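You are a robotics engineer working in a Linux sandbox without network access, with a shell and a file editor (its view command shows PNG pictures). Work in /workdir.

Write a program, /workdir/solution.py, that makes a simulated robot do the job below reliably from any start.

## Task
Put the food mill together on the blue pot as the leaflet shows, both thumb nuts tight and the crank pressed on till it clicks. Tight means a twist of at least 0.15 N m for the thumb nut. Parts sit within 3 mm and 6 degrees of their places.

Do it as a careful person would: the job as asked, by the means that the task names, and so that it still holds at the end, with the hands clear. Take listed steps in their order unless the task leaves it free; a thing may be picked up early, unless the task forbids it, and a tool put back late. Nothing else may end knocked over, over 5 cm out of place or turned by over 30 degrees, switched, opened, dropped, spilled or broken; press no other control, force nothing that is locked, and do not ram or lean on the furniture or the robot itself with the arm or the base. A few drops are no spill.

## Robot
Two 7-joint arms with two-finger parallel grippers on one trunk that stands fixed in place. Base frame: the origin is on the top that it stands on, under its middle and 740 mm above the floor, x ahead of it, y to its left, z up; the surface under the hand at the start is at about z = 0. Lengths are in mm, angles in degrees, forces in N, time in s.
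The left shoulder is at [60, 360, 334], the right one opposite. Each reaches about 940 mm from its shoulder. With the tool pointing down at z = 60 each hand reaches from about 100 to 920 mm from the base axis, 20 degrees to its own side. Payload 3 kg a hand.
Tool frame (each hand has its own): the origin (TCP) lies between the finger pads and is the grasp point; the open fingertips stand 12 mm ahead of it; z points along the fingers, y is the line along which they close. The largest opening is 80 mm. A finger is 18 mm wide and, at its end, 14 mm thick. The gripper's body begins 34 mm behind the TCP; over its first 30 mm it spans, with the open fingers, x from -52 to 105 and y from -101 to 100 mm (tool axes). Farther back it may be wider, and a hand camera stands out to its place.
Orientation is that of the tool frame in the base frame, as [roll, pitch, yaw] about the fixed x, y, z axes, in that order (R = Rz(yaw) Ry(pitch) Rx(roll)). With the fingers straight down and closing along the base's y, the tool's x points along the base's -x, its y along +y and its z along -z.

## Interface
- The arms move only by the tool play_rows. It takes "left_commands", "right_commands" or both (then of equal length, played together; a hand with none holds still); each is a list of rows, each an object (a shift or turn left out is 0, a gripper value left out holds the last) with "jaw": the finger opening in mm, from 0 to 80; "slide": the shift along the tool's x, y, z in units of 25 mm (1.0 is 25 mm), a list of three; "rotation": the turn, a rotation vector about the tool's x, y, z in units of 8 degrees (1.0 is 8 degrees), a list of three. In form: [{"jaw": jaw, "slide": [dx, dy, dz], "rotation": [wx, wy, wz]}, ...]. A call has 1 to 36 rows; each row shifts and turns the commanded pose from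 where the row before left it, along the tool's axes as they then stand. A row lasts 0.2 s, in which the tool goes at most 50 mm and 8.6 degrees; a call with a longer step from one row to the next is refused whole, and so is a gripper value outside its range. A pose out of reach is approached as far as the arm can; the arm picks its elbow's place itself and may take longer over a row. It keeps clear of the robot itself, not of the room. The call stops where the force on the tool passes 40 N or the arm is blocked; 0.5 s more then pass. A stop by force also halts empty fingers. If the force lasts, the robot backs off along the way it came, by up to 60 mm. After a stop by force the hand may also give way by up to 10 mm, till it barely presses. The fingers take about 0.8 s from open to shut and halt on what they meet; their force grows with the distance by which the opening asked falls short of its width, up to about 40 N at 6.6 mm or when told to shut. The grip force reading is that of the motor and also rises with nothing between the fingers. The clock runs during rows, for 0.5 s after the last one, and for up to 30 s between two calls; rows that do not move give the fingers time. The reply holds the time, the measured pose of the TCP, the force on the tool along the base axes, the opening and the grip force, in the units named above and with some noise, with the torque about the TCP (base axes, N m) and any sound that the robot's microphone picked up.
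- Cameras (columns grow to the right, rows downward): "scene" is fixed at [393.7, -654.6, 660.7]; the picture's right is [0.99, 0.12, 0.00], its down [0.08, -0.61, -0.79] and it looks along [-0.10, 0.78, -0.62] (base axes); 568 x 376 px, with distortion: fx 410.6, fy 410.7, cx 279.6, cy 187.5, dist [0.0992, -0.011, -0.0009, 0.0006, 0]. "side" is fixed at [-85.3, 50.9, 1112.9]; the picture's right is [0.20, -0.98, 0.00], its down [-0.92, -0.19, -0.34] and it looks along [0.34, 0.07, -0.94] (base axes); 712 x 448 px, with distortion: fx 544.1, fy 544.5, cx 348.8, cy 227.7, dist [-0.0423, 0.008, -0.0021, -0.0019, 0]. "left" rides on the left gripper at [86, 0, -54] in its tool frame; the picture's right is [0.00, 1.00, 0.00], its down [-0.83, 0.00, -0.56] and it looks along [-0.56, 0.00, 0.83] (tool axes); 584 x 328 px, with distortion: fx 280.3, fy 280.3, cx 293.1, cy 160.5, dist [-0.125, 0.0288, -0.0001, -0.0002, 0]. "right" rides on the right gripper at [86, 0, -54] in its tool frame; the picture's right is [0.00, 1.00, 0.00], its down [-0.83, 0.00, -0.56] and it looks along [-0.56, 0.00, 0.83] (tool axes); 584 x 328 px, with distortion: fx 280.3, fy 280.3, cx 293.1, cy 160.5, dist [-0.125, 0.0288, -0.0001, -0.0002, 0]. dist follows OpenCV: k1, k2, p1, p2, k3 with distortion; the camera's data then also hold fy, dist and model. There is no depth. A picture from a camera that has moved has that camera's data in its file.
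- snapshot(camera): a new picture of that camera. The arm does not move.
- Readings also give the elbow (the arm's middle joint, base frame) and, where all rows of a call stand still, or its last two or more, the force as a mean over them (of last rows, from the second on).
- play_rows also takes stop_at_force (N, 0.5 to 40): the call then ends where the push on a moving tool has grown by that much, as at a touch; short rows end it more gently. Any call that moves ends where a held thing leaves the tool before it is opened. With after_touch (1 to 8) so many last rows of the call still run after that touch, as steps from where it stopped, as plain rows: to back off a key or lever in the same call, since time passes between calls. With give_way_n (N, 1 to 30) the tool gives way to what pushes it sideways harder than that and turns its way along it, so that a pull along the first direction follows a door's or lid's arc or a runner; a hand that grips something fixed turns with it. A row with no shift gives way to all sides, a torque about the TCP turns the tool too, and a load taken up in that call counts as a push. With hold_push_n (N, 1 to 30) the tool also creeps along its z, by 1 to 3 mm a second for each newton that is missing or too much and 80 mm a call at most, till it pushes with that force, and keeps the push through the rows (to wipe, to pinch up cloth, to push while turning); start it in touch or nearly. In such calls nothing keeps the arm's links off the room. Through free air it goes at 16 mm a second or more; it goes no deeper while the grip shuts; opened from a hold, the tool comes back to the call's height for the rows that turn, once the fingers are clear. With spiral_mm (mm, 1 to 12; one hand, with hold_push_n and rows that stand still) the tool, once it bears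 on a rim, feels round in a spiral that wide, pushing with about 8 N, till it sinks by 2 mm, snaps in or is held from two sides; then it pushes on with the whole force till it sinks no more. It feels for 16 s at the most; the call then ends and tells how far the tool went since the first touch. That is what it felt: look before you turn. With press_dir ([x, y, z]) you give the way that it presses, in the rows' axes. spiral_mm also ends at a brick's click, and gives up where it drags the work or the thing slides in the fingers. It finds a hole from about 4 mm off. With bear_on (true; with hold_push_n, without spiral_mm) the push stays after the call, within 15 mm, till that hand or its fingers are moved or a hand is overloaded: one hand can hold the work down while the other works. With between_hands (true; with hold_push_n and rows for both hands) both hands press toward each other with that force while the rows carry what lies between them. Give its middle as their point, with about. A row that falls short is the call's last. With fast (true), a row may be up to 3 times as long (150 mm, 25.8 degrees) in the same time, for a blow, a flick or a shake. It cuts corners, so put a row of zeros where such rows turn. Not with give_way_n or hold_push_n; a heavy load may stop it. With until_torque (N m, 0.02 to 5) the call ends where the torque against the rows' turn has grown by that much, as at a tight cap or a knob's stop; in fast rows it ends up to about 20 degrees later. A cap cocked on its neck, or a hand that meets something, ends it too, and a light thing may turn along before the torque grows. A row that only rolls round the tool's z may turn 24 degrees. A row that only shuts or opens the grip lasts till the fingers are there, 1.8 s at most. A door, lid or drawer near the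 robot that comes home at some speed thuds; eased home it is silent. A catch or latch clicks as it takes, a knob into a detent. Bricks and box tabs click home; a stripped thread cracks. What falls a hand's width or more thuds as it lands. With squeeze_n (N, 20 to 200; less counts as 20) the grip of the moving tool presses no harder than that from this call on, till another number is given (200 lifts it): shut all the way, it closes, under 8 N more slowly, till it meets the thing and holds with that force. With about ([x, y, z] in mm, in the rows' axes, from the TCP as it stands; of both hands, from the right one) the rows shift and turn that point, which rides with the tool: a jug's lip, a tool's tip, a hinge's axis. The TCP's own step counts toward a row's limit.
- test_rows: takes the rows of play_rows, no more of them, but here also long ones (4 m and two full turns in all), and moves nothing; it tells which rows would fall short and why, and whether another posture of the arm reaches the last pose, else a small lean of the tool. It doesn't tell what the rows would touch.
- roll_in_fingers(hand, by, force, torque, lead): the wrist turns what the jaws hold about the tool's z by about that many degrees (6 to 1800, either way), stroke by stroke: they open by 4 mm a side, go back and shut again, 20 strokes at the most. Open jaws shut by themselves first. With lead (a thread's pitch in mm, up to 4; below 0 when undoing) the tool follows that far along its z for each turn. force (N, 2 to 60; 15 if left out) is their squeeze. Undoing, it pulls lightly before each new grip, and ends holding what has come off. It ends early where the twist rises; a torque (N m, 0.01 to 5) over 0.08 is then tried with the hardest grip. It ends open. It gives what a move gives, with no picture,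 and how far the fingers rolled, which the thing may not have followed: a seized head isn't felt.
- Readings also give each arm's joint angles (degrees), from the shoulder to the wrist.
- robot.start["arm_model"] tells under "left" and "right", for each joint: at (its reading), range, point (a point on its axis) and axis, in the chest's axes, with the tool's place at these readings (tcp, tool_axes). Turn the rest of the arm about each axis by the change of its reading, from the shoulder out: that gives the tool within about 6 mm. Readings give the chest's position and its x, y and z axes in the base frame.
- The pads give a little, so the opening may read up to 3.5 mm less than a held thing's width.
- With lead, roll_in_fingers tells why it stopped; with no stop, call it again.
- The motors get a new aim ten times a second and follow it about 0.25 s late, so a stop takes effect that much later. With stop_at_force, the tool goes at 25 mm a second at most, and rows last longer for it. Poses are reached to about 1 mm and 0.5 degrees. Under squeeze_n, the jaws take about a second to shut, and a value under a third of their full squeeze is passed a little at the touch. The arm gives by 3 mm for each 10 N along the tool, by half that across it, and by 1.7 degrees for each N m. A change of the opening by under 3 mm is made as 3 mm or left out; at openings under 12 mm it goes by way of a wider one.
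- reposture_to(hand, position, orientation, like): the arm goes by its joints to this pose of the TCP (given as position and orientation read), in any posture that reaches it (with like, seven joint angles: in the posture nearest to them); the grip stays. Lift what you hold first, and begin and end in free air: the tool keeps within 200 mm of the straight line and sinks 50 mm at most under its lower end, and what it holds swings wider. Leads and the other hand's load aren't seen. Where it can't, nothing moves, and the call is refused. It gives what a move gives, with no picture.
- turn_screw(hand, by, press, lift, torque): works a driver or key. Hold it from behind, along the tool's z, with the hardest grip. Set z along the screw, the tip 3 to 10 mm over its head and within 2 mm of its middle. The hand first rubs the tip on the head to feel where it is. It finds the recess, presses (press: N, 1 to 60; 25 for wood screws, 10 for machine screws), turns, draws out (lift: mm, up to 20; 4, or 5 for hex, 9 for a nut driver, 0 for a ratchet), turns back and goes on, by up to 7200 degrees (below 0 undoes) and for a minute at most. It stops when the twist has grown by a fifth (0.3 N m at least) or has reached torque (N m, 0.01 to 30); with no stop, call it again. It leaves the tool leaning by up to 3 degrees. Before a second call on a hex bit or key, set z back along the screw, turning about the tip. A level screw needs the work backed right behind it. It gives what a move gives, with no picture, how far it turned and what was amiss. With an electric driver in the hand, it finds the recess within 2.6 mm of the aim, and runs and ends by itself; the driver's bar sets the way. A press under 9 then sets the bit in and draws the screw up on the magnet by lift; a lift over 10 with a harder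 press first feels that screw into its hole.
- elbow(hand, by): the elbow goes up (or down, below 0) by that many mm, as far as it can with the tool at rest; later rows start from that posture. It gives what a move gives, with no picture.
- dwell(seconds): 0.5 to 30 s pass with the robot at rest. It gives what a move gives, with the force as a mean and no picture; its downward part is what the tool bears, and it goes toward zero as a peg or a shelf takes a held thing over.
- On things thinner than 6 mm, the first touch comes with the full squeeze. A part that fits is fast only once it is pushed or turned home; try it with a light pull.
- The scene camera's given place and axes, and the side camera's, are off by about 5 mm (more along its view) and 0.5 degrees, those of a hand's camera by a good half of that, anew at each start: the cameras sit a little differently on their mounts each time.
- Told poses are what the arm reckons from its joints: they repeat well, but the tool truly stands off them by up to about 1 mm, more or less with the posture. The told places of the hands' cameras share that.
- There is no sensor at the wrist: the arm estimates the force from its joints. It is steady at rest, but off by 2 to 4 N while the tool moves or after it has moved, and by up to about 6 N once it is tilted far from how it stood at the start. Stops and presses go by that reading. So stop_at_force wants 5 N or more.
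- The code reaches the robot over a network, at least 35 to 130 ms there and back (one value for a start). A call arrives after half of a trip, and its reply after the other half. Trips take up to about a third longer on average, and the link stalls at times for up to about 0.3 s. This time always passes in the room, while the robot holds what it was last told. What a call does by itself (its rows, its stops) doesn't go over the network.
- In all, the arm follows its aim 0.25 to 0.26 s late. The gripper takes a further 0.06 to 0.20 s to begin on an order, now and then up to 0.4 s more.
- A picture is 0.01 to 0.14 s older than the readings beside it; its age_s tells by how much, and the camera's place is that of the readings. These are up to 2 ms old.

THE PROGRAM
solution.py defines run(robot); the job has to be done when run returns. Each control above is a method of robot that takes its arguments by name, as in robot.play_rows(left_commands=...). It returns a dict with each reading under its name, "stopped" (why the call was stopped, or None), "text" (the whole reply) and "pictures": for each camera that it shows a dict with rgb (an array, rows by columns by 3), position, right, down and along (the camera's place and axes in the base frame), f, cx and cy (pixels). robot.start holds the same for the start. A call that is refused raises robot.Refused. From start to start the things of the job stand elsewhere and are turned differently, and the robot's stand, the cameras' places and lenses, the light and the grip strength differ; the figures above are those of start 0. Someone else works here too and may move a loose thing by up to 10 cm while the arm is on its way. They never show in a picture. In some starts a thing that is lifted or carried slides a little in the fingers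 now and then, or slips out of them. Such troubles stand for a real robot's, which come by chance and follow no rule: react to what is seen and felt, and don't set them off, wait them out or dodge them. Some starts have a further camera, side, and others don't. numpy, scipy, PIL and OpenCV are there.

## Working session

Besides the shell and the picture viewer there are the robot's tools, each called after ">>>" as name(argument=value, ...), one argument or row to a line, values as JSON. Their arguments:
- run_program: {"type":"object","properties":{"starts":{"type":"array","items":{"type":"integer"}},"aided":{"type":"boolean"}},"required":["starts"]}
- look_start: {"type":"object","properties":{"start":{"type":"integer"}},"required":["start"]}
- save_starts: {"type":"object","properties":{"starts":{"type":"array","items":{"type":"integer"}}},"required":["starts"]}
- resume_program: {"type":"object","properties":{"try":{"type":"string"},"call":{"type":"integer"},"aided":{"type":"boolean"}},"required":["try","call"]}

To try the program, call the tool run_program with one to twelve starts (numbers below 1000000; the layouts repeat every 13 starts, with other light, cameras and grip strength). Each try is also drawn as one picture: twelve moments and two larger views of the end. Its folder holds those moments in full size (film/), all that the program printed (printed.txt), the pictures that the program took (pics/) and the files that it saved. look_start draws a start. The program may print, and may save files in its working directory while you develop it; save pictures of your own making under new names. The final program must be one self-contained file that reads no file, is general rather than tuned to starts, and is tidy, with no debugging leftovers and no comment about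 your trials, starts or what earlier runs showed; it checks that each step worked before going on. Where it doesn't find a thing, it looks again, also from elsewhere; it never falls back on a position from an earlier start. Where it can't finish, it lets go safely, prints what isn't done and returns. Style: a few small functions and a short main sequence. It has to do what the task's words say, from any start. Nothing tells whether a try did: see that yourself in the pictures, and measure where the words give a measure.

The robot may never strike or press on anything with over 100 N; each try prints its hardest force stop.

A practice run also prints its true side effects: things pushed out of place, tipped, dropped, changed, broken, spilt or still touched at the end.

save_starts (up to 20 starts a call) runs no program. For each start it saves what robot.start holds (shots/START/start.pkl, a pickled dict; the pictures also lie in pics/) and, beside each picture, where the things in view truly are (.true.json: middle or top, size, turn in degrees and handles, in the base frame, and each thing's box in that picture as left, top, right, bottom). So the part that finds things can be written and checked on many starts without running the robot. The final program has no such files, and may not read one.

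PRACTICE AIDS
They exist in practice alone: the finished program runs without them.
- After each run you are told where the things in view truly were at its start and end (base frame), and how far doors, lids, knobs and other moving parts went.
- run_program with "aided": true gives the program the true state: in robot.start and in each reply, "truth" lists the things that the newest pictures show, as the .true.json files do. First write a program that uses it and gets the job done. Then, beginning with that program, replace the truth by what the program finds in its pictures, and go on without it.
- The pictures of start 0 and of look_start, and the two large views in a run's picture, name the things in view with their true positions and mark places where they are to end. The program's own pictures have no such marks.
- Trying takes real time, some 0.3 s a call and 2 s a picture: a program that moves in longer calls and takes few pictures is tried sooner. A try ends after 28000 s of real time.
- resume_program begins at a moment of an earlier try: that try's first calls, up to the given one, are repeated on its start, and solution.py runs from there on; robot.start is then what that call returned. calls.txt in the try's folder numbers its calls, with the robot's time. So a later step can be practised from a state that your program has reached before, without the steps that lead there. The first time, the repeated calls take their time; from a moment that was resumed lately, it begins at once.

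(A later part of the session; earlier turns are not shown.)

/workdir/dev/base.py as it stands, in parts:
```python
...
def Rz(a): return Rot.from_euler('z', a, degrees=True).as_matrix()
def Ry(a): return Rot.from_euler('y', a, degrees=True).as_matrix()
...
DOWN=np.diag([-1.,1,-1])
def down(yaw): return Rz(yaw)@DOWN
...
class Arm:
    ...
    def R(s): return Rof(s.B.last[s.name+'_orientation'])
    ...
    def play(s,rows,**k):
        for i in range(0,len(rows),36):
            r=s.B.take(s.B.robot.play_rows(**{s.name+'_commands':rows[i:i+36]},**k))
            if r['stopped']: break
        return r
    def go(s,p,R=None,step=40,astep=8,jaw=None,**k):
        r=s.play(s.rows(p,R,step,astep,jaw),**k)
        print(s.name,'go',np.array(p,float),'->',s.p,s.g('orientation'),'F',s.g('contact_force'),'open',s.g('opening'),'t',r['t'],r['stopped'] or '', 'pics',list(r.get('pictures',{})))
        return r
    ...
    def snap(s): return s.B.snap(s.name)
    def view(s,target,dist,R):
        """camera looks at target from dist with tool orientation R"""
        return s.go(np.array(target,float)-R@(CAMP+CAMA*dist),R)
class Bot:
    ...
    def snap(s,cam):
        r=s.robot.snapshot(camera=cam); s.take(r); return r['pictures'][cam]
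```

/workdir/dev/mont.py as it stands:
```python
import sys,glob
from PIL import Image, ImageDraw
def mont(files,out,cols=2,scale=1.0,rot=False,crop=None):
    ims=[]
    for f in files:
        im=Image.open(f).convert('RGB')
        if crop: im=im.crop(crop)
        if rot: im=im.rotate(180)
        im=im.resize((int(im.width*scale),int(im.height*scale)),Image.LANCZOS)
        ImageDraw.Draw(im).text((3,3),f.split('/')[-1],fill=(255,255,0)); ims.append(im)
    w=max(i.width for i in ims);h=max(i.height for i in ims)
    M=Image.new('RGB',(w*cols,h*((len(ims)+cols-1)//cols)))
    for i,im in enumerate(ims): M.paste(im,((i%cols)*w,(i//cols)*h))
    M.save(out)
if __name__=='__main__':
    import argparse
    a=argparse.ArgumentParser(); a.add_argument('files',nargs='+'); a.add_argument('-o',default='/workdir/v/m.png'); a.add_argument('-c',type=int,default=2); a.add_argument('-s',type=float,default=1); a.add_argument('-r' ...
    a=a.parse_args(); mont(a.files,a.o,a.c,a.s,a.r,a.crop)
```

View /workdir/v/m.png

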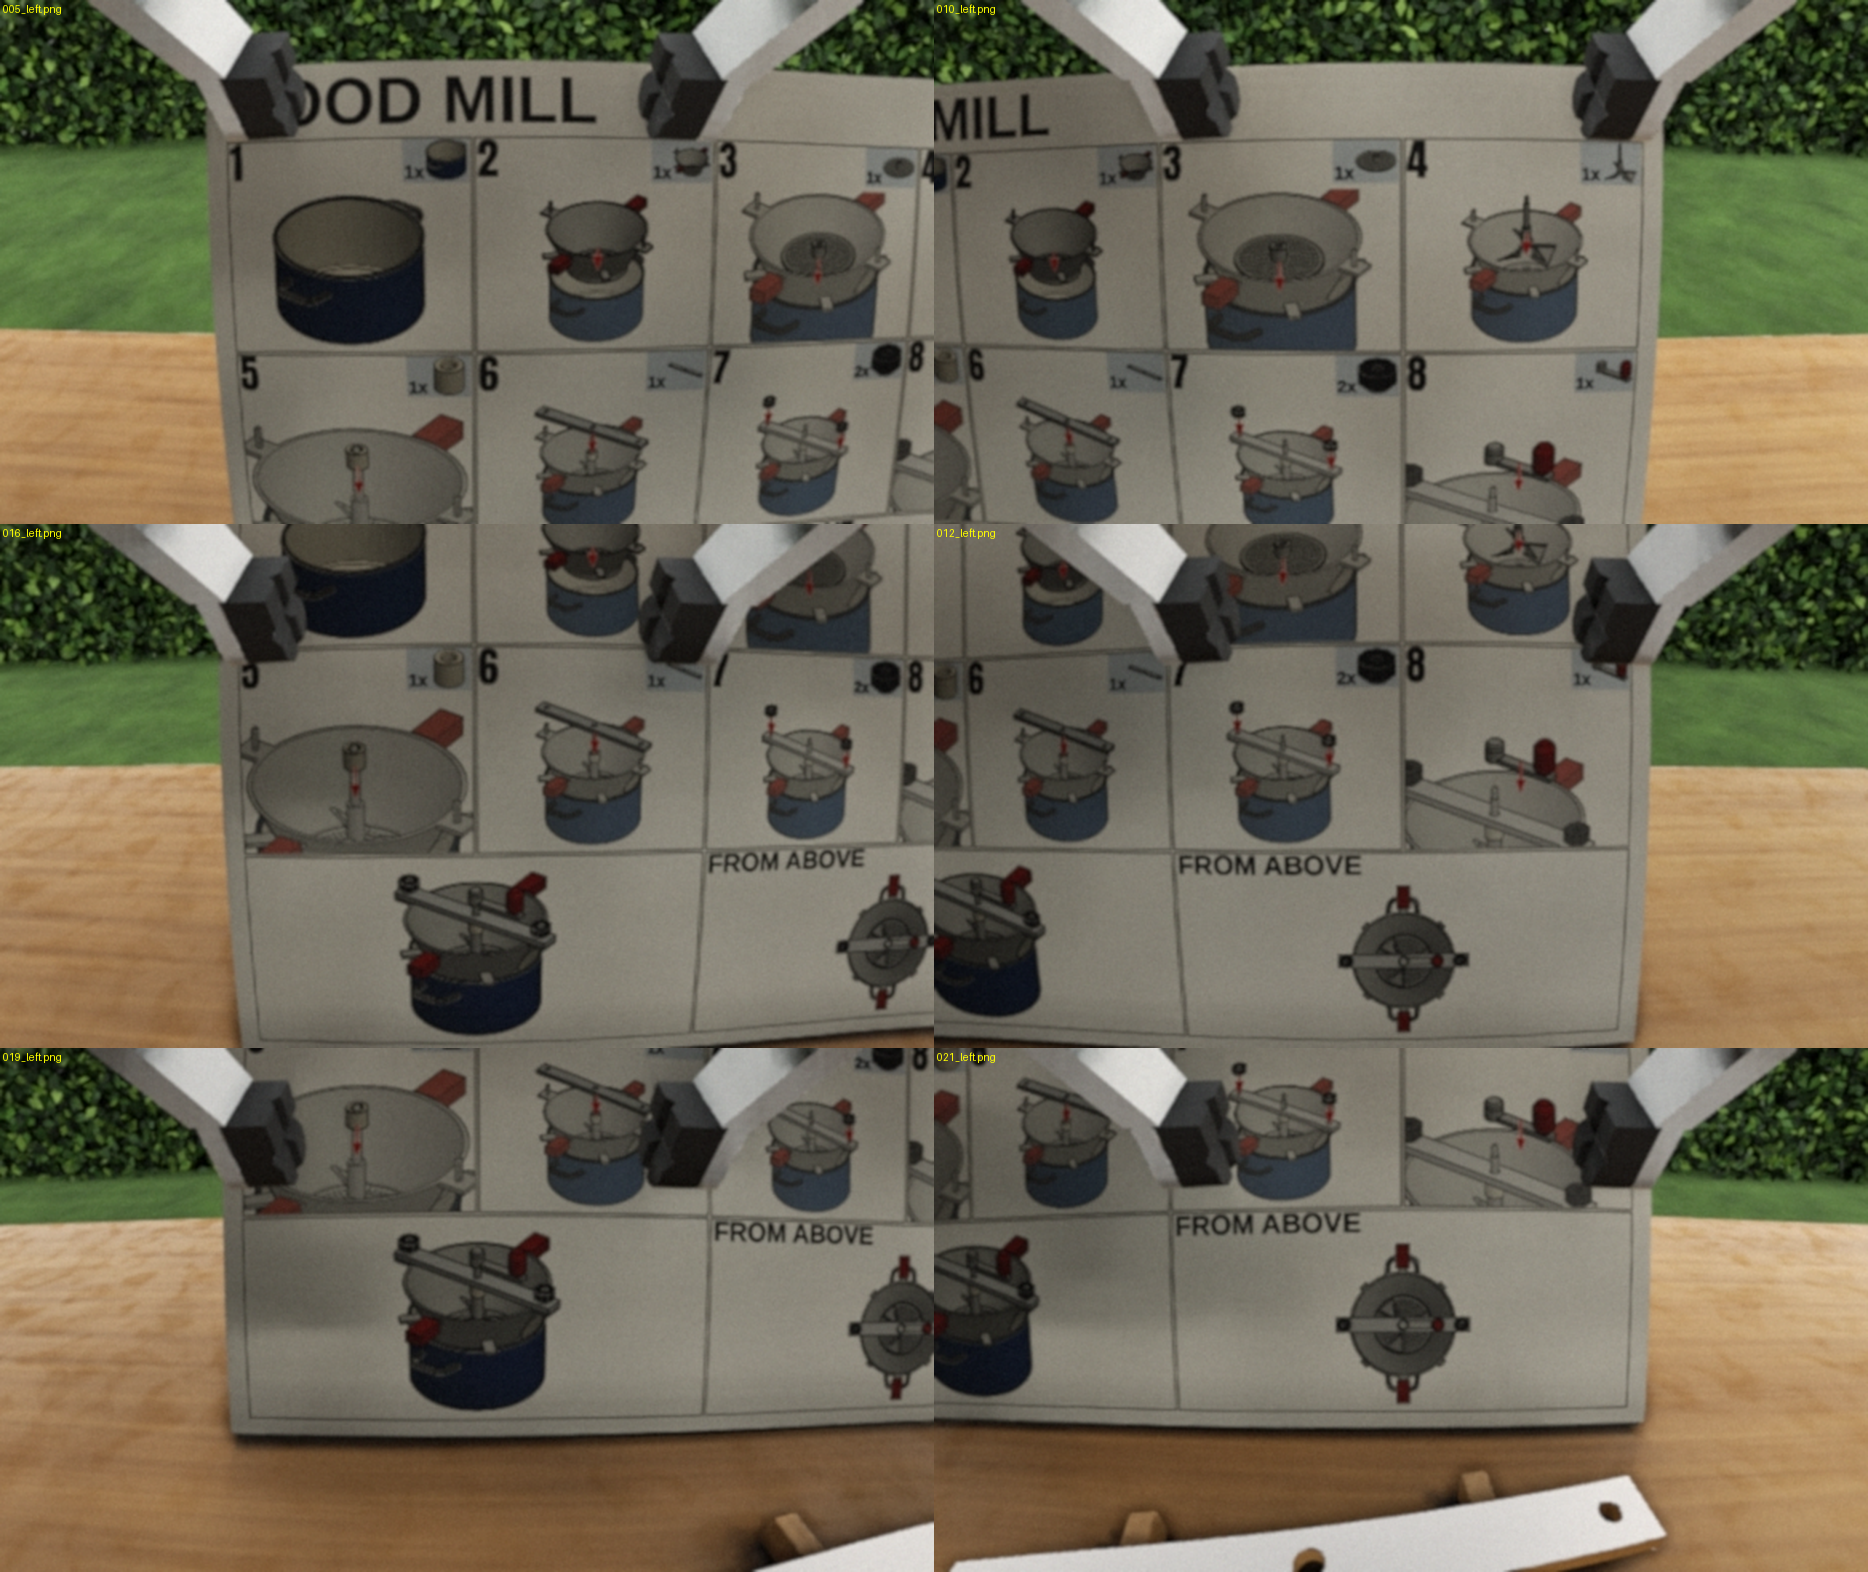

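```bash
cd /workdir; cat > dev/e2.py <<'E'
def run(robot):
    B=Bot(robot); L,R=B.L,B.R
    T={}
    for t in robot.start['truth']: T.setdefault(t['name'],[]).append(t)
    log=[]
    def shot(A,tag,target,dist,Rv,safe=None):
        A.view(target,dist,Rv); A.play([{'slide':[0,0,0]}]); pic=A.snap(); log.append((tag,A.name,A.p,A.R,pic))
    def c(n,i=0): return np.array(T[n][i]['centre'])
    L.go([400,400,350])
    # paddle
    p=c('mill paddle')
    R.go([p[0],p[1],250])
    for yaw in (-60,0,60,120,180):
        shot(R,'paddle_top',[p[0],p[1],100],115,down(yaw) if yaw<180 else down(179))
    shot(R,'paddle_above',[p[0],p[1],105],125,Rz(90)@Ry(34.25)@DOWN)
    R.go([p[0],p[1],250],down(0))
    shot(R,'paddle_side',[p[0],p[1],55],190,Rz(0)@Ry(-25)@DOWN)
    R.go([p[0],p[1],250],down(0))
    p=c('mill crank')
    for yaw in (90,0,-90):
        R.go([p[0]+30,p[1]+30,200],down(yaw))
        shot(R,'crank',[p[0],p[1],10],135 if yaw!=0 else 150,down(yaw))
    R.go([p[0]+30,p[1]+30,200],down(0))
    p=c('spacer sleeve')
    R.go([p[0],p[1],150],down(0))
    shot(R,'spacer',[p[0],p[1],8],105,down(0))
    p=c('sieve disc')
    R.go([p[0]+50,p[1],150],down(90))
    shot(R,'disc',[p[0],p[1],8],125,down(90))
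    p=c('thumb nut',1) if c('thumb nut',1)[0]>400 else c('thumb nut',0)
    R.go([p[0],p[1],200],down(0))
    shot(R,'nut',[p[0],p[1],8],115,down(0))
    p=c('cross bar')
    R.go([p[0],p[1],200],down(0))
    shot(R,'bar',[p[0],p[1],18],150,down(0))
    R.go([400,-300,300],down(0))
    p=c('mill bowl')
    for yaw in (21,111,-69):
        shot(L,'bowl',[p[0],p[1],50],230,down(yaw))
    shot(L,'bowl',[p[0],p[1],50],300,Rz(21)@Ry(34.25)@DOWN)
    p=c('enamel pot')
    shot(L,'pot',[p[0],p[1],60],260,down(13))
    pickle.dump(log,open('e2.pkl','wb'))
E
cat dev/base.py dev/e2.py > solution.py
```

```text
(no output)
```

>>> run_program(
  starts=[1],
  aided=true,
)

```text
start 1: the program ran to its end; ended at 85 s after 70 calls; force stops 0; side effects: none; picture: runs/003_start1/film.png
truly, at the start (base frame, mm): enamel pot middle [405.0, 168.0, 45.0], turned -77.0 degrees; mill bowl middle [305.0, 513.0, 48.0], turned 21.0 degrees; sieve disc middle [158.0, -7.0, 10.0], turned -74.0 degrees; mill paddle middle [244.0, -284.0, 52.0], turned 62.0 degrees; spacer sleeve middle [299.0, -46.0, 8.0], turned -23.0 degrees; cross bar middle [416.0, -89.0, 18.0], turned -79.0 degrees; thumb nut middle [202.0, 157.0, 8.0], turned -1.0 degrees; thumb nut middle [494.0, -4.0, 8.0], turned 20.0 degrees; mill crank middle [304.0, -183.0, 10.0], turned 0.0 degrees; leaflet middle [689.0, 239.0, 133.0], turned -83.0 degrees; bar rest middle [416.0, -89.0, 7.0], turned -79.0 degrees
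truly, at the end (base frame, mm): enamel pot middle [405.0, 168.0, 45.0], turned -77.0 degrees; mill bowl middle [305.0, 513.0, 48.0], turned 21.0 degrees; sieve disc middle [158.0, -7.0, 10.0], turned -74.0 degrees; mill paddle middle [244.0, -284.0, 52.0], turned 62.0 degrees; spacer sleeve middle [299.0, -46.0, 8.0], turned -23.0 degrees; cross bar middle [416.0, -89.0, 18.0], turned -79.0 degrees; thumb nut middle [202.0, 157.0, 8.0], turned -1.0 degrees; thumb nut middle [494.0, -4.0, 8.0], turned 20.0 degrees; mill crank middle [304.0, -183.0, 10.0], turned 0.0 degrees; bar rest middle [416.0, -89.0, 7.0], turned -79.0 degrees; leaflet middle [689.0, 239.0, 133.0], turned -83.0 degrees
ht go [ 334. -153.  200.] -> [ 334.5 -152.6  200.6] [-179.9, 0.0, -89.7] F [0.2, -0.1, 0.5] open 80.0 t 24.2  pics []
right go [ 304.  -173.    67.6] -> [ 303.7 -173.6   67.8] [-179.8, 0.0, -90.4] F [0.6, 0.7, 0.7] open 80.0 t 25.6  pics []
right go [ 334. -153.  200.] -> [ 334.9 -153.   199.9] [179.9, -0.1, 179.7] F [0.5, 1.0, 0.5] open 80.0 t 29.5  pics []
right go [ 305.6 -183.    80. ] -> [ 304.7 -183.6   79.1] [179.9, -0.1, -180.0] F [0.6, 1.1, 0.4] open 80.0 t 30.9  pics []
right go [ 334. -153.  200.] -> [ 334.5 -152.2  200.1] [179.8, 0.3, 90.3] F [-0.5, 0.0, 0.3] open 80.0 t 34.9  pics []
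right go [ 304.  -193.    67.6] -> [ 302.7 -193.    67.2] [-179.8, -0.1, 90.0] F [0.0, 0.6, 0.4] open 80.0 t 36.3  pics []
right go [ 334. -153.  200.] -> [ 334.8 -152.9  199.8] [179.9, 0.1, -179.9] F [0.0, 0.6, 0.1] open 80.0 t 40.2  pics []
right go [299. -46. 150.] -> [298.1 -46.  148.6] [-179.9, 0.1, 179.8] F [0.5, 0.5, -0.5] open 80.0 t 41.6  pics []
right go [325.9 -46.   40.8] -> [326.4 -45.5  41.7] [-180.0, 0.1, 179.9] F [-0.7, 0.0, 0.4] open 80.0 t 42.8  pics []
right go [208.  -7. 150.] -> [208.   -7.4 151. ] [179.4, 0.0, -89.5] F [0.6, 0.0, -0.8] open 80.0 t 46.8  pics []
right go [158.    8.7  57.3] -> [158.9   9.2  57.2] [-179.8, 0.0, -90.1] F [-0.5, -0.1, 0.4] open 80.0 t 49.3  pics []
right go [494.  -4. 200.] -> [493.2  -5.1 201.9] [-179.9, 0.1, 179.8] F [0.0, 0.4, -0.5] open 80.0 t 53.2  pics []
right go [515.3  -4.   49.1] -> [515.5  -3.8  49.2] [-179.9, 0.2, 180.0] F [0.6, -0.1, -0.2] open 80.0 t 54.6  pics []
right go [416. -89. 200.] -> [416.7 -89.3 199.6] [179.9, 0.0, 180.0] F [-0.7, 0.5, -1.4] open 80.0 t 57.1  pics []
right go [417.6 -89.   88. ] -> [416.7 -89.1  88.1] [-179.9, -0.2, -179.9] F [0.3, 0.0, 0.1] open 80.0 t 58.3  pics []
right go [ 400. -300.  300.] -> [ 399.4 -299.9  300.3] [179.9, -0.1, -179.9] F [-0.7, 0.1, -0.9] open 80.0 t 61.6  pics []
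left go [264.4 497.4 186.1] -> [266.  499.1 186.2] [-179.9, 0.0, -159.0] F [-0.7, -0.6, 1.5] open 80.0 t 65.9  pics []
left go [320.6 472.4 186.1] -> [319.  471.  185.4] [-179.8, 0.2, -68.8] F [-2.5, -1.2, 0.8] open 80.0 t 69.9  pics []
left go [289.4 553.6 186.1] -> [289.2 553.6 186. ] [-179.7, 0.0, 110.6] F [-0.1, -1.5, -0.1] open 80.0 t 76.1  pics []
left go [343.  527.6 257. ] -> [343.5 528.  257.1] [179.6, -34.3, -158.3] F [-2.0, -0.4, -0.2] open 80.0 t 80.0  pics []
left go [346.2 154.4 220.9] -> [345.3 154.3 221.4] [-179.8, 0.2, -167.0] F [-1.1, -0.7, 1.1] open 80.0 t 84.5  pics []
```

```bash
cd /workdir; ls runs/003_start1/ ; find / -name e2.pkl 2>/dev/null; cat > /tmp/a.py <<'E'
import pickle,sys,glob
from PIL import Image, ImageDraw
log=pickle.load(open(glob.glob('/workdir/**/e2.pkl',recursive=True)[0],'rb'))
for i,(tag,n,p,R,pic) in enumerate(log):
    Image.fromarray(pic['rgb']).save(f'/workdir/v/e2_{i:02d}_{tag}.png')
E
python3 /tmp/a.py; ls v; python3 dev/mont.py v/e2_0[0-6]* -c 2 -s 1.5
```

```text
calls.txt
e2.pkl
film
film.png
pics
printed.txt
solution.py
/workdir/runs/003_start1/e2.pkl
e2_00_paddle_top.png
e2_01_paddle_top.png
e2_02_paddle_top.png
e2_03_paddle_top.png
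e2_04_paddle_top.png
e2_05_paddle_above.png
e2_06_paddle_side.png
e2_07_crank.png
e2_08_crank.png
e2_09_crank.png
e2_10_spacer.png
e2_11_disc.png
e2_12_nut.png
e2_13_bar.png
e2_14_bowl.png
e2_15_bowl.png
e2_16_bowl.png
e2_17_bowl.png
e2_18_pot.png
m.png
scene0.png
scene1.png
side0.png
side1.png
```

View /workdir/v/m.png

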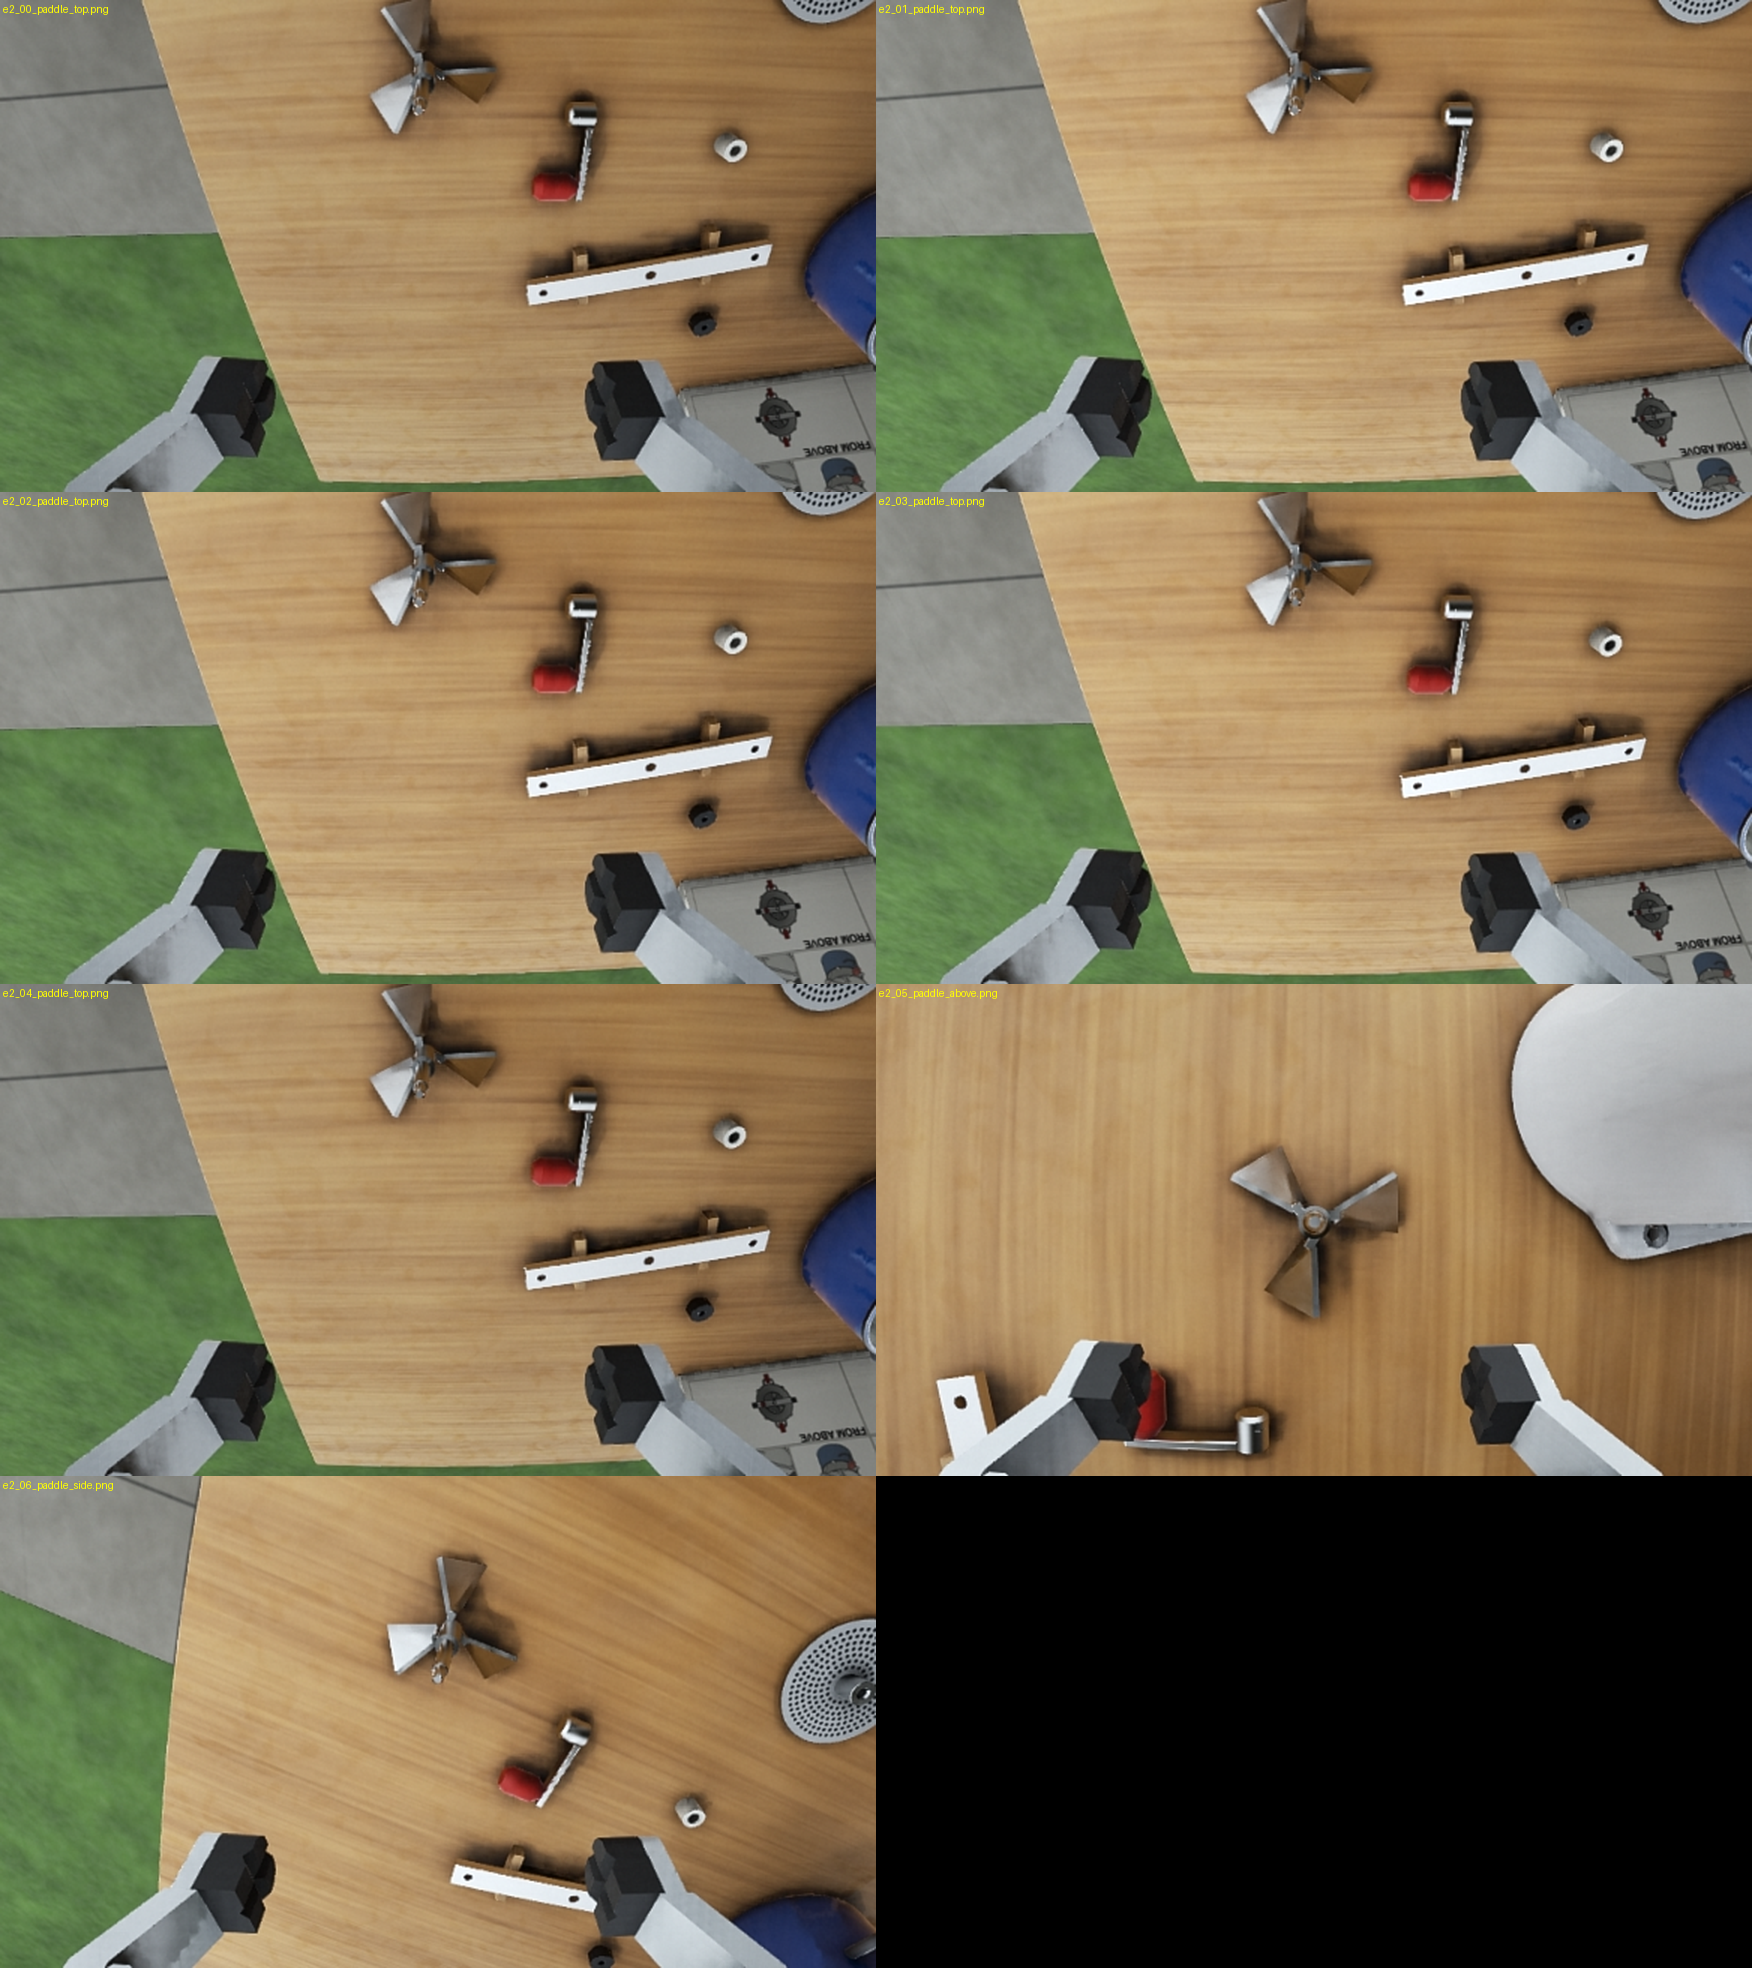

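```bash
cd /workdir; head -14 runs/003_start1/printed.txt | cut -c1-330; python3 dev/mont.py v/e2_0[7-9]* v/e2_1[0-2]* -c 3 -s 2.2 --crop 160 50 424 260
```

```text
left go [400. 400. 350.] -> [399.3 400.2 350.6] [-179.8, 0.3, -180.0] F [0.2, -2.9, 0.0] open 80.0 t 1.4  pics []
right go [ 244. -284.  250.] -> [ 265.  -276.   257.3] [180.0, 0.1, 180.0] F [0.8, 0.8, 0.6] open 80.0 t 4.2  pics []
right go [ 254.6 -302.4  141.1] -> [ 265.1 -277.3  254.4] [180.0, 0.1, 178.4] F [0.1, 0.9, 0.5] open 80.0 t 5.0  pics []
right go [ 265.3 -284.   141.1] -> [ 265.  -277.2  254.4] [180.0, 0.1, 178.5] F [0.1, 1.0, 0.3] open 80.0 t 6.7  pics []
right go [ 254.6 -265.6  141.1] -> [ 265.  -277.2  254.4] [180.0, 0.1, 178.5] F [0.0, 1.0, 0.3] open 80.0 t 8.4  pics []
right go [ 233.4 -265.6  141.1] -> [ 265.1 -277.3  254.4] [180.0, 0.1, 179.0] F [-0.3, 0.9, 0.1] open 80.0 t 10.1  pics []
right go [ 222.7 -283.6  141.1] -> [ 265.  -277.2  254.4] [180.0, 0.1, 179.0] F [-0.3, 1.2, 0.0] open 80.0 t 11.8  pics []
right go [ 244.  -243.3  137. ] -> [ 243.3 -243.4  136. ] [179.7, -34.3, -89.6] F [-0.9, 2.5, -0.1] open 80.0 t 15.8  pics []
right go [ 244. -284.  250.] -> [ 243.7 -273.4  221.5] [-174.6, -7.9, -158.5] F [-0.2, 0.7, 0.5] open 80.0 t 19.3  pics []
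right go [ 181.5 -284.   139.6] -> [ 243.7 -273.4  221.5] [-174.6, -7.9, -158.5] F [-0.2, 0.5, 0.5] open 80.0 t 20.1  pics []
right go [ 244. -284.  250.] -> [ 243.7 -273.4  221.5] [-174.6, -7.9, -158.5] F [-0.1, 0.6, 0.7] open 80.0 t 21.8  pics []
right go [ 334. -153.  200.] -> [ 334.5 -152.6  200.6] [-179.9, 0.0, -89.7] F [0.2, -0.1, 0.5] open 80.0 t 24.2  pics []
right go [ 304.  -173.    67.6] -> [ 303.7 -173.6   67.8] [-179.8, 0.0, -90.4] F [0.6, 0.7, 0.7] open 80.0 t 25.6  pics []
right go [ 334. -153.  200.] -> [ 334.9 -153.   199.9] [179.9, -0.1, 179.7] F [0.5, 1.0, 0.5] open 80.0 t 29.5  pics []
```

View /workdir/v/m.png

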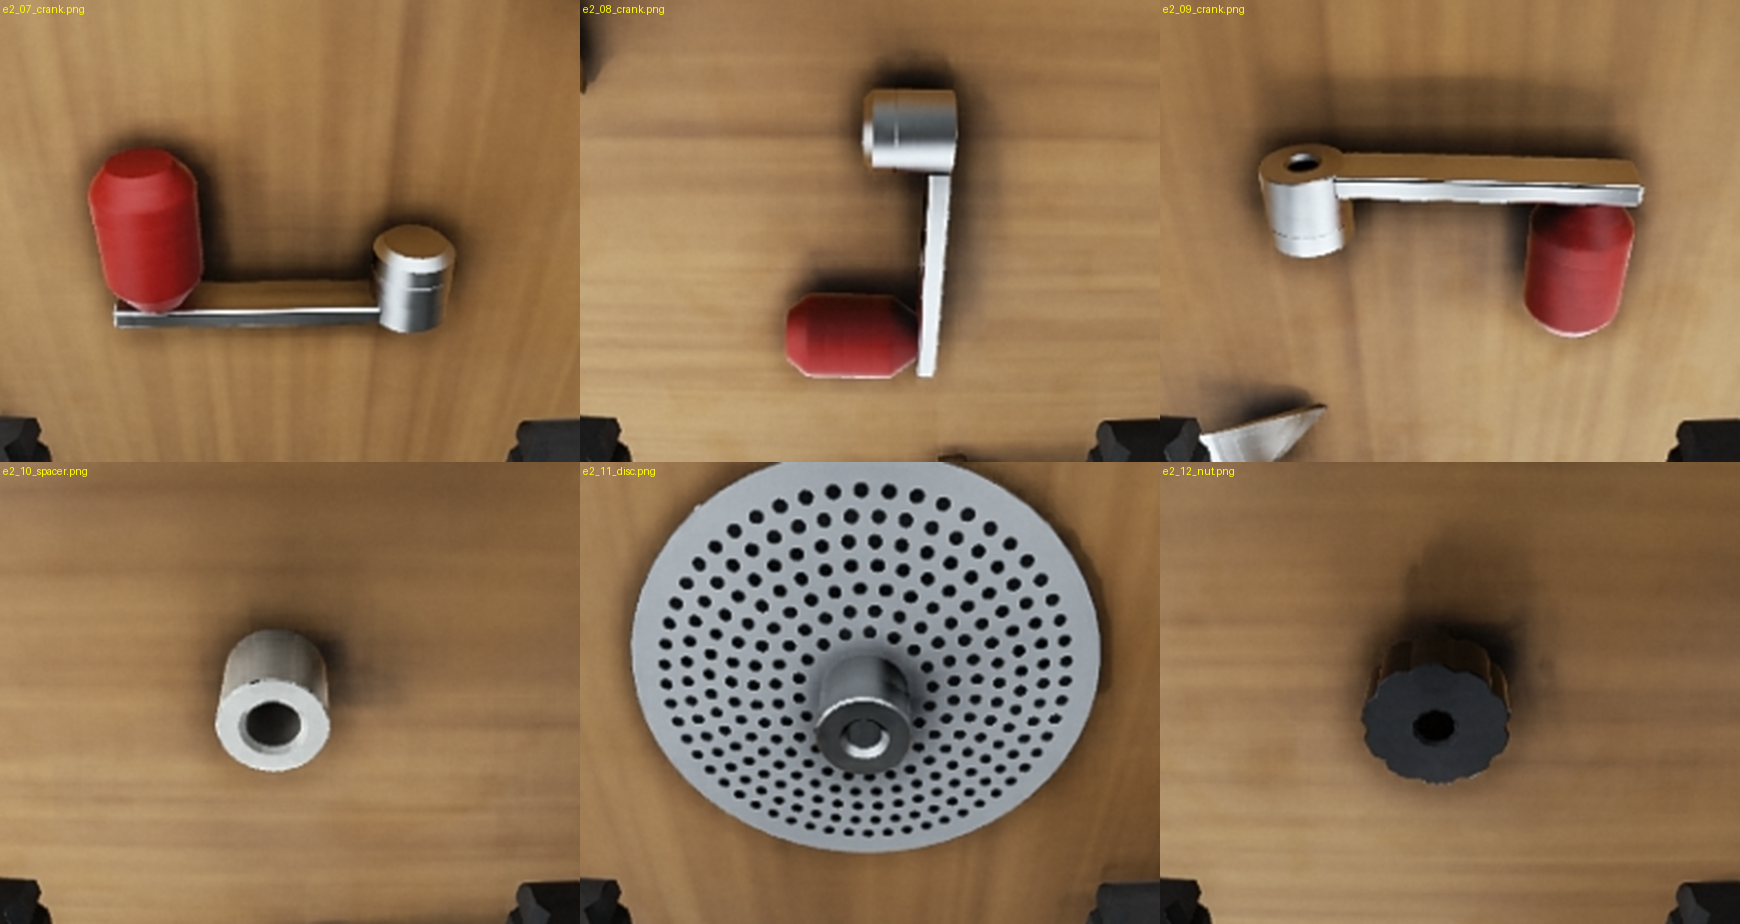

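```bash
cd /workdir; python3 dev/mont.py v/e2_1[3-8]* -c 2 -s 1.6
```

```text
(no output)
```

View /workdir/v/m.png

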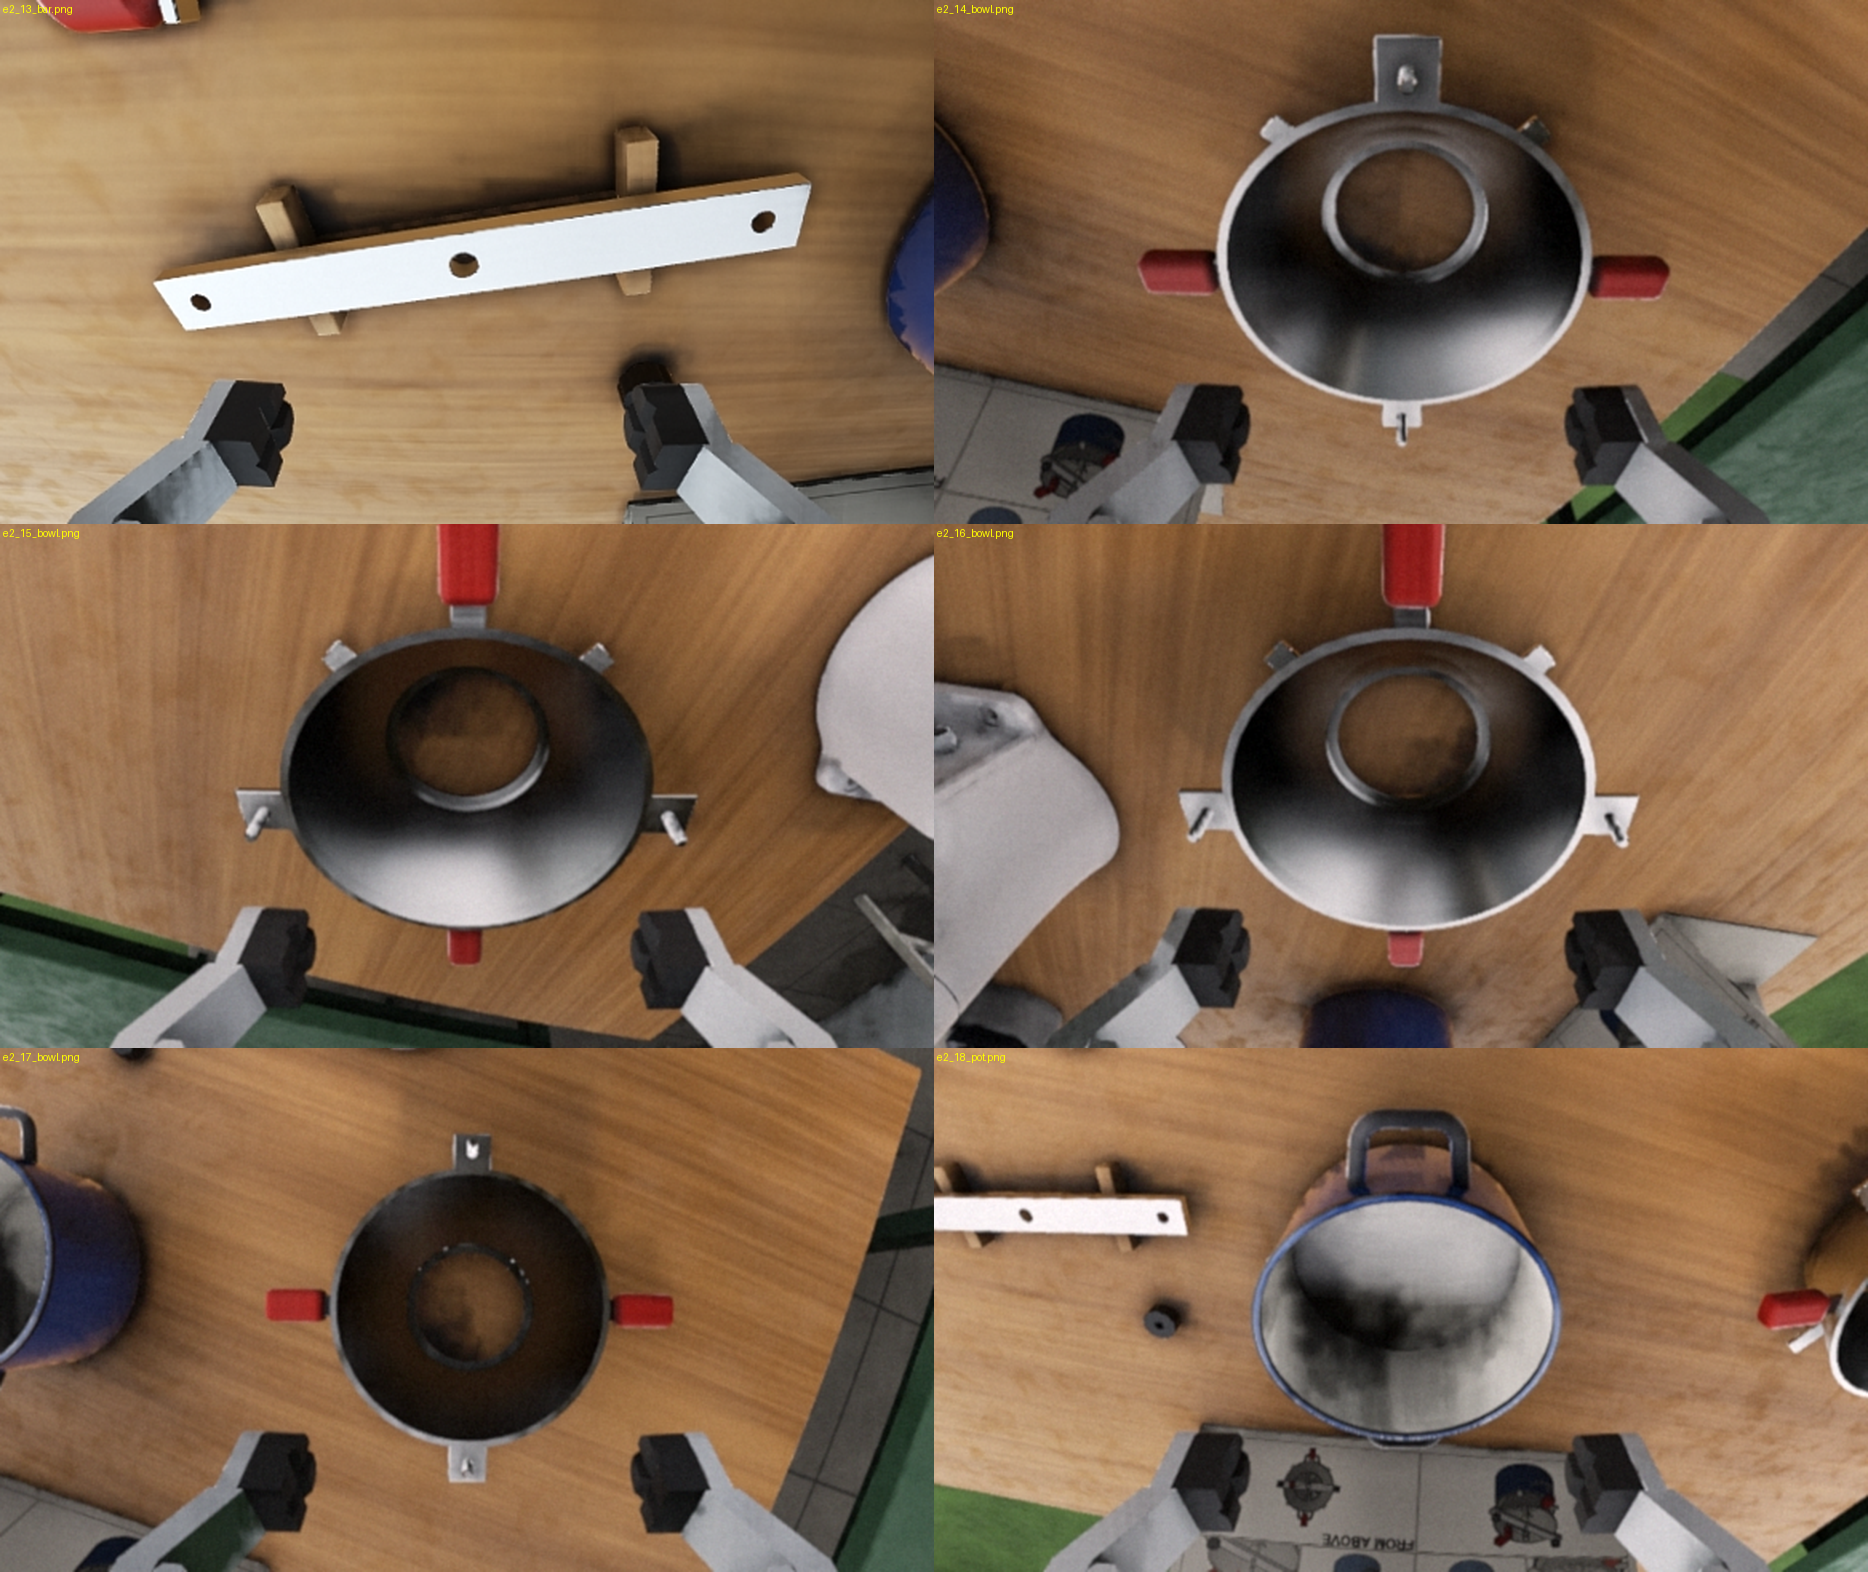

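>>> save_starts(
  starts=[13,14,16,29,1303],
)

```text
shots/13: start.pkl, pics/000_scene.true.json, pics/000_right.true.json, pics/000_left.true.json, pics/000_side.true.json
shots/14: start.pkl, pics/000_scene.true.json, pics/000_right.true.json, pics/000_left.true.json, pics/000_side.true.json
shots/16: start.pkl, pics/000_scene.true.json, pics/000_right.true.json, pics/000_left.true.json, pics/000_side.true.json
shots/29: start.pkl, pics/000_scene.true.json, pics/000_right.true.json, pics/000_left.true.json, pics/000_side.true.json
shots/1303: start.pkl, pics/000_scene.true.json, pics/000_right.true.json, pics/000_left.true.json, pics/000_side.true.json
```

```bash
cd /workdir
cat > /tmp/show.py <<'E'
import json,pickle,glob
for s in (0,13,1,14,3,16,29,1303):
    d=pickle.load(open(f'shots/{s}/start.pkl','rb'))
    print('---',s,list(d['pictures']), d['left_position'],d['right_position'], d['pictures']['scene']['position'],d['pictures']['scene']['f'],d['pictures']['left']['f'],d['pictures']['left']['dist'],d['pictures']['left']['rgb'].shape)
    T={}
    for f in glob.glob(f'shots/{s}/pics/*.true.json'):
        for t in json.load(open(f))['things']:
            T[(t['name'],tuple(t['centre']))]=t
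    print([(T[k]['name'][-5:],T[k]['centre'][:2],T[k]['yaw']) for k in sorted(T)][2:7])
E
python3 /tmp/show.py
```

```text
--- 0 ['scene', 'right', 'left', 'side'] [524.2, 420.0, 301.0] [593.4, -64.1, 295.5] [ 393.7 -654.6  660.7] 410.6 280.3 [-1.25e-01  2.88e-02 -1.00e-04 -2.00e-04  0.00e+00] (328, 584, 3)
[('l pot', [183.0, 148.0], -98.0), ('aflet', [671.0, 127.0], -89.0), (' bowl', [364.0, 452.0], 78.0), ('crank', [165.0, -17.0], 36.0), ('addle', [326.0, -172.0], -10.0)]
--- 13 ['scene', 'right', 'left', 'side'] [529.7, 355.3, 348.6] [604.6, -134.7, 290.2] [ 581.2 -576.5  678.3] 390.2 280.3 [-1.25e-01  2.88e-02 -1.00e-04 -2.00e-04  0.00e+00] (328, 584, 3)
[('l pot', [183.0, 148.0], -98.0), ('aflet', [671.0, 127.0], -89.0), (' bowl', [364.0, 452.0], 78.0), ('crank', [165.0, -17.0], 36.0), ('addle', [326.0, -172.0], -10.0)]
--- 1 ['scene', 'right', 'left', 'side'] [472.6, 315.3, 276.9] [506.5, -187.4, 344.5] [136.2 900.3 869.7] 349.6 280.3 [-1.25e-01  2.88e-02 -1.00e-04 -2.00e-04  0.00e+00] (328, 584, 3)
[('l pot', [405.0, 168.0], -77.0), ('aflet', [689.0, 239.0], -83.0), (' bowl', [305.0, 513.0], 21.0), ('crank', [304.0, -183.0], 0.0), ('addle', [244.0, -284.0], 62.0)]
--- 14 ['scene', 'right', 'left', 'side'] [567.2, 279.5, 367.5] [536.4, -161.3, 317.9] [ 113.6 -644.4  768.5] 402.4 280.3 [-1.25e-01  2.88e-02 -1.00e-04 -2.00e-04  0.00e+00] (328, 584, 3)
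[('l pot', [405.0, 168.0], -77.0), ('aflet', [689.0, 238.0], -83.0), (' bowl', [306.0, 512.0], 21.0), ('crank', [304.0, -183.0], 0.0), ('addle', [244.0, -284.0], 62.0)]
--- 3 ['scene', 'right', 'left', 'side'] [427.4, 382.9, 369.0] [555.6, -77.6, 291.2] [1070.5  496.6 1027.2] 413.3 280.3 [-1.25e-01  2.88e-02 -1.00e-04 -2.00e-04  0.00e+00] (328, 584, 3)
[('l pot', [622.0, 82.0], 172.0), ('aflet', [674.0, -263.0], 176.0), (' bowl', [925.0, 89.0], -67.0), ('crank', [326.0, 349.0], -72.0), ('addle', [84.0, 168.0], -9.0)]
--- 16 ['scene', 'right', 'left', 'side'] [495.4, 480.9, 353.5] [557.7, -45.4, 334.7] [1192.9  684.7  820.2] 461.2 280.3 [-1.25e-01  2.88e-02 -1.00e-04 -2.00e-04  0.00e+00] (328, 584, 3)
[('l pot', [622.0, 82.0], 172.0), ('aflet', [674.0, -263.0], 176.0), (' bowl', [925.0, 89.0], -67.0), ('crank', [325.0, 349.0], -72.0), ('addle', [84.0, 168.0], -9.0)]
--- 29 ['scene', 'right', 'left', 'side'] [489.1, 460.7, 286.5] [517.1, -33.1, 312.3] [1166.6  577.7  919. ] 473.3 280.3 [-1.25e-01  2.88e-02 -1.00e-04 -2.00e-04  0.00e+00] (328, 584, 3)
[('l pot', [622.0, 82.0], 172.0), ('aflet', [674.0, -263.0], 176.0), (' bowl', [925.0, 89.0], -67.0), ('crank', [326.0, 349.0], -72.0), ('addle', [84.0, 168.0], -9.0)]
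--- 1303 ['scene', 'right', 'left', 'side'] [481.1, 417.2, 342.4] [538.9, -55.5, 340.8] [1149.4  289.1 1033.5] 368.4 280.3 [-1.25e-01  2.88e-02 -1.00e-04 -2.00e-04  0.00e+00] (328, 584, 3)
[('l pot', [622.0, 82.0], 172.0), ('aflet', [674.0, -263.0], 176.0), (' bowl', [925.0, 89.0], -67.0), ('crank', [326.0, 349.0], -72.0), ('addle', [84.0, 168.0], -9.0)]
```

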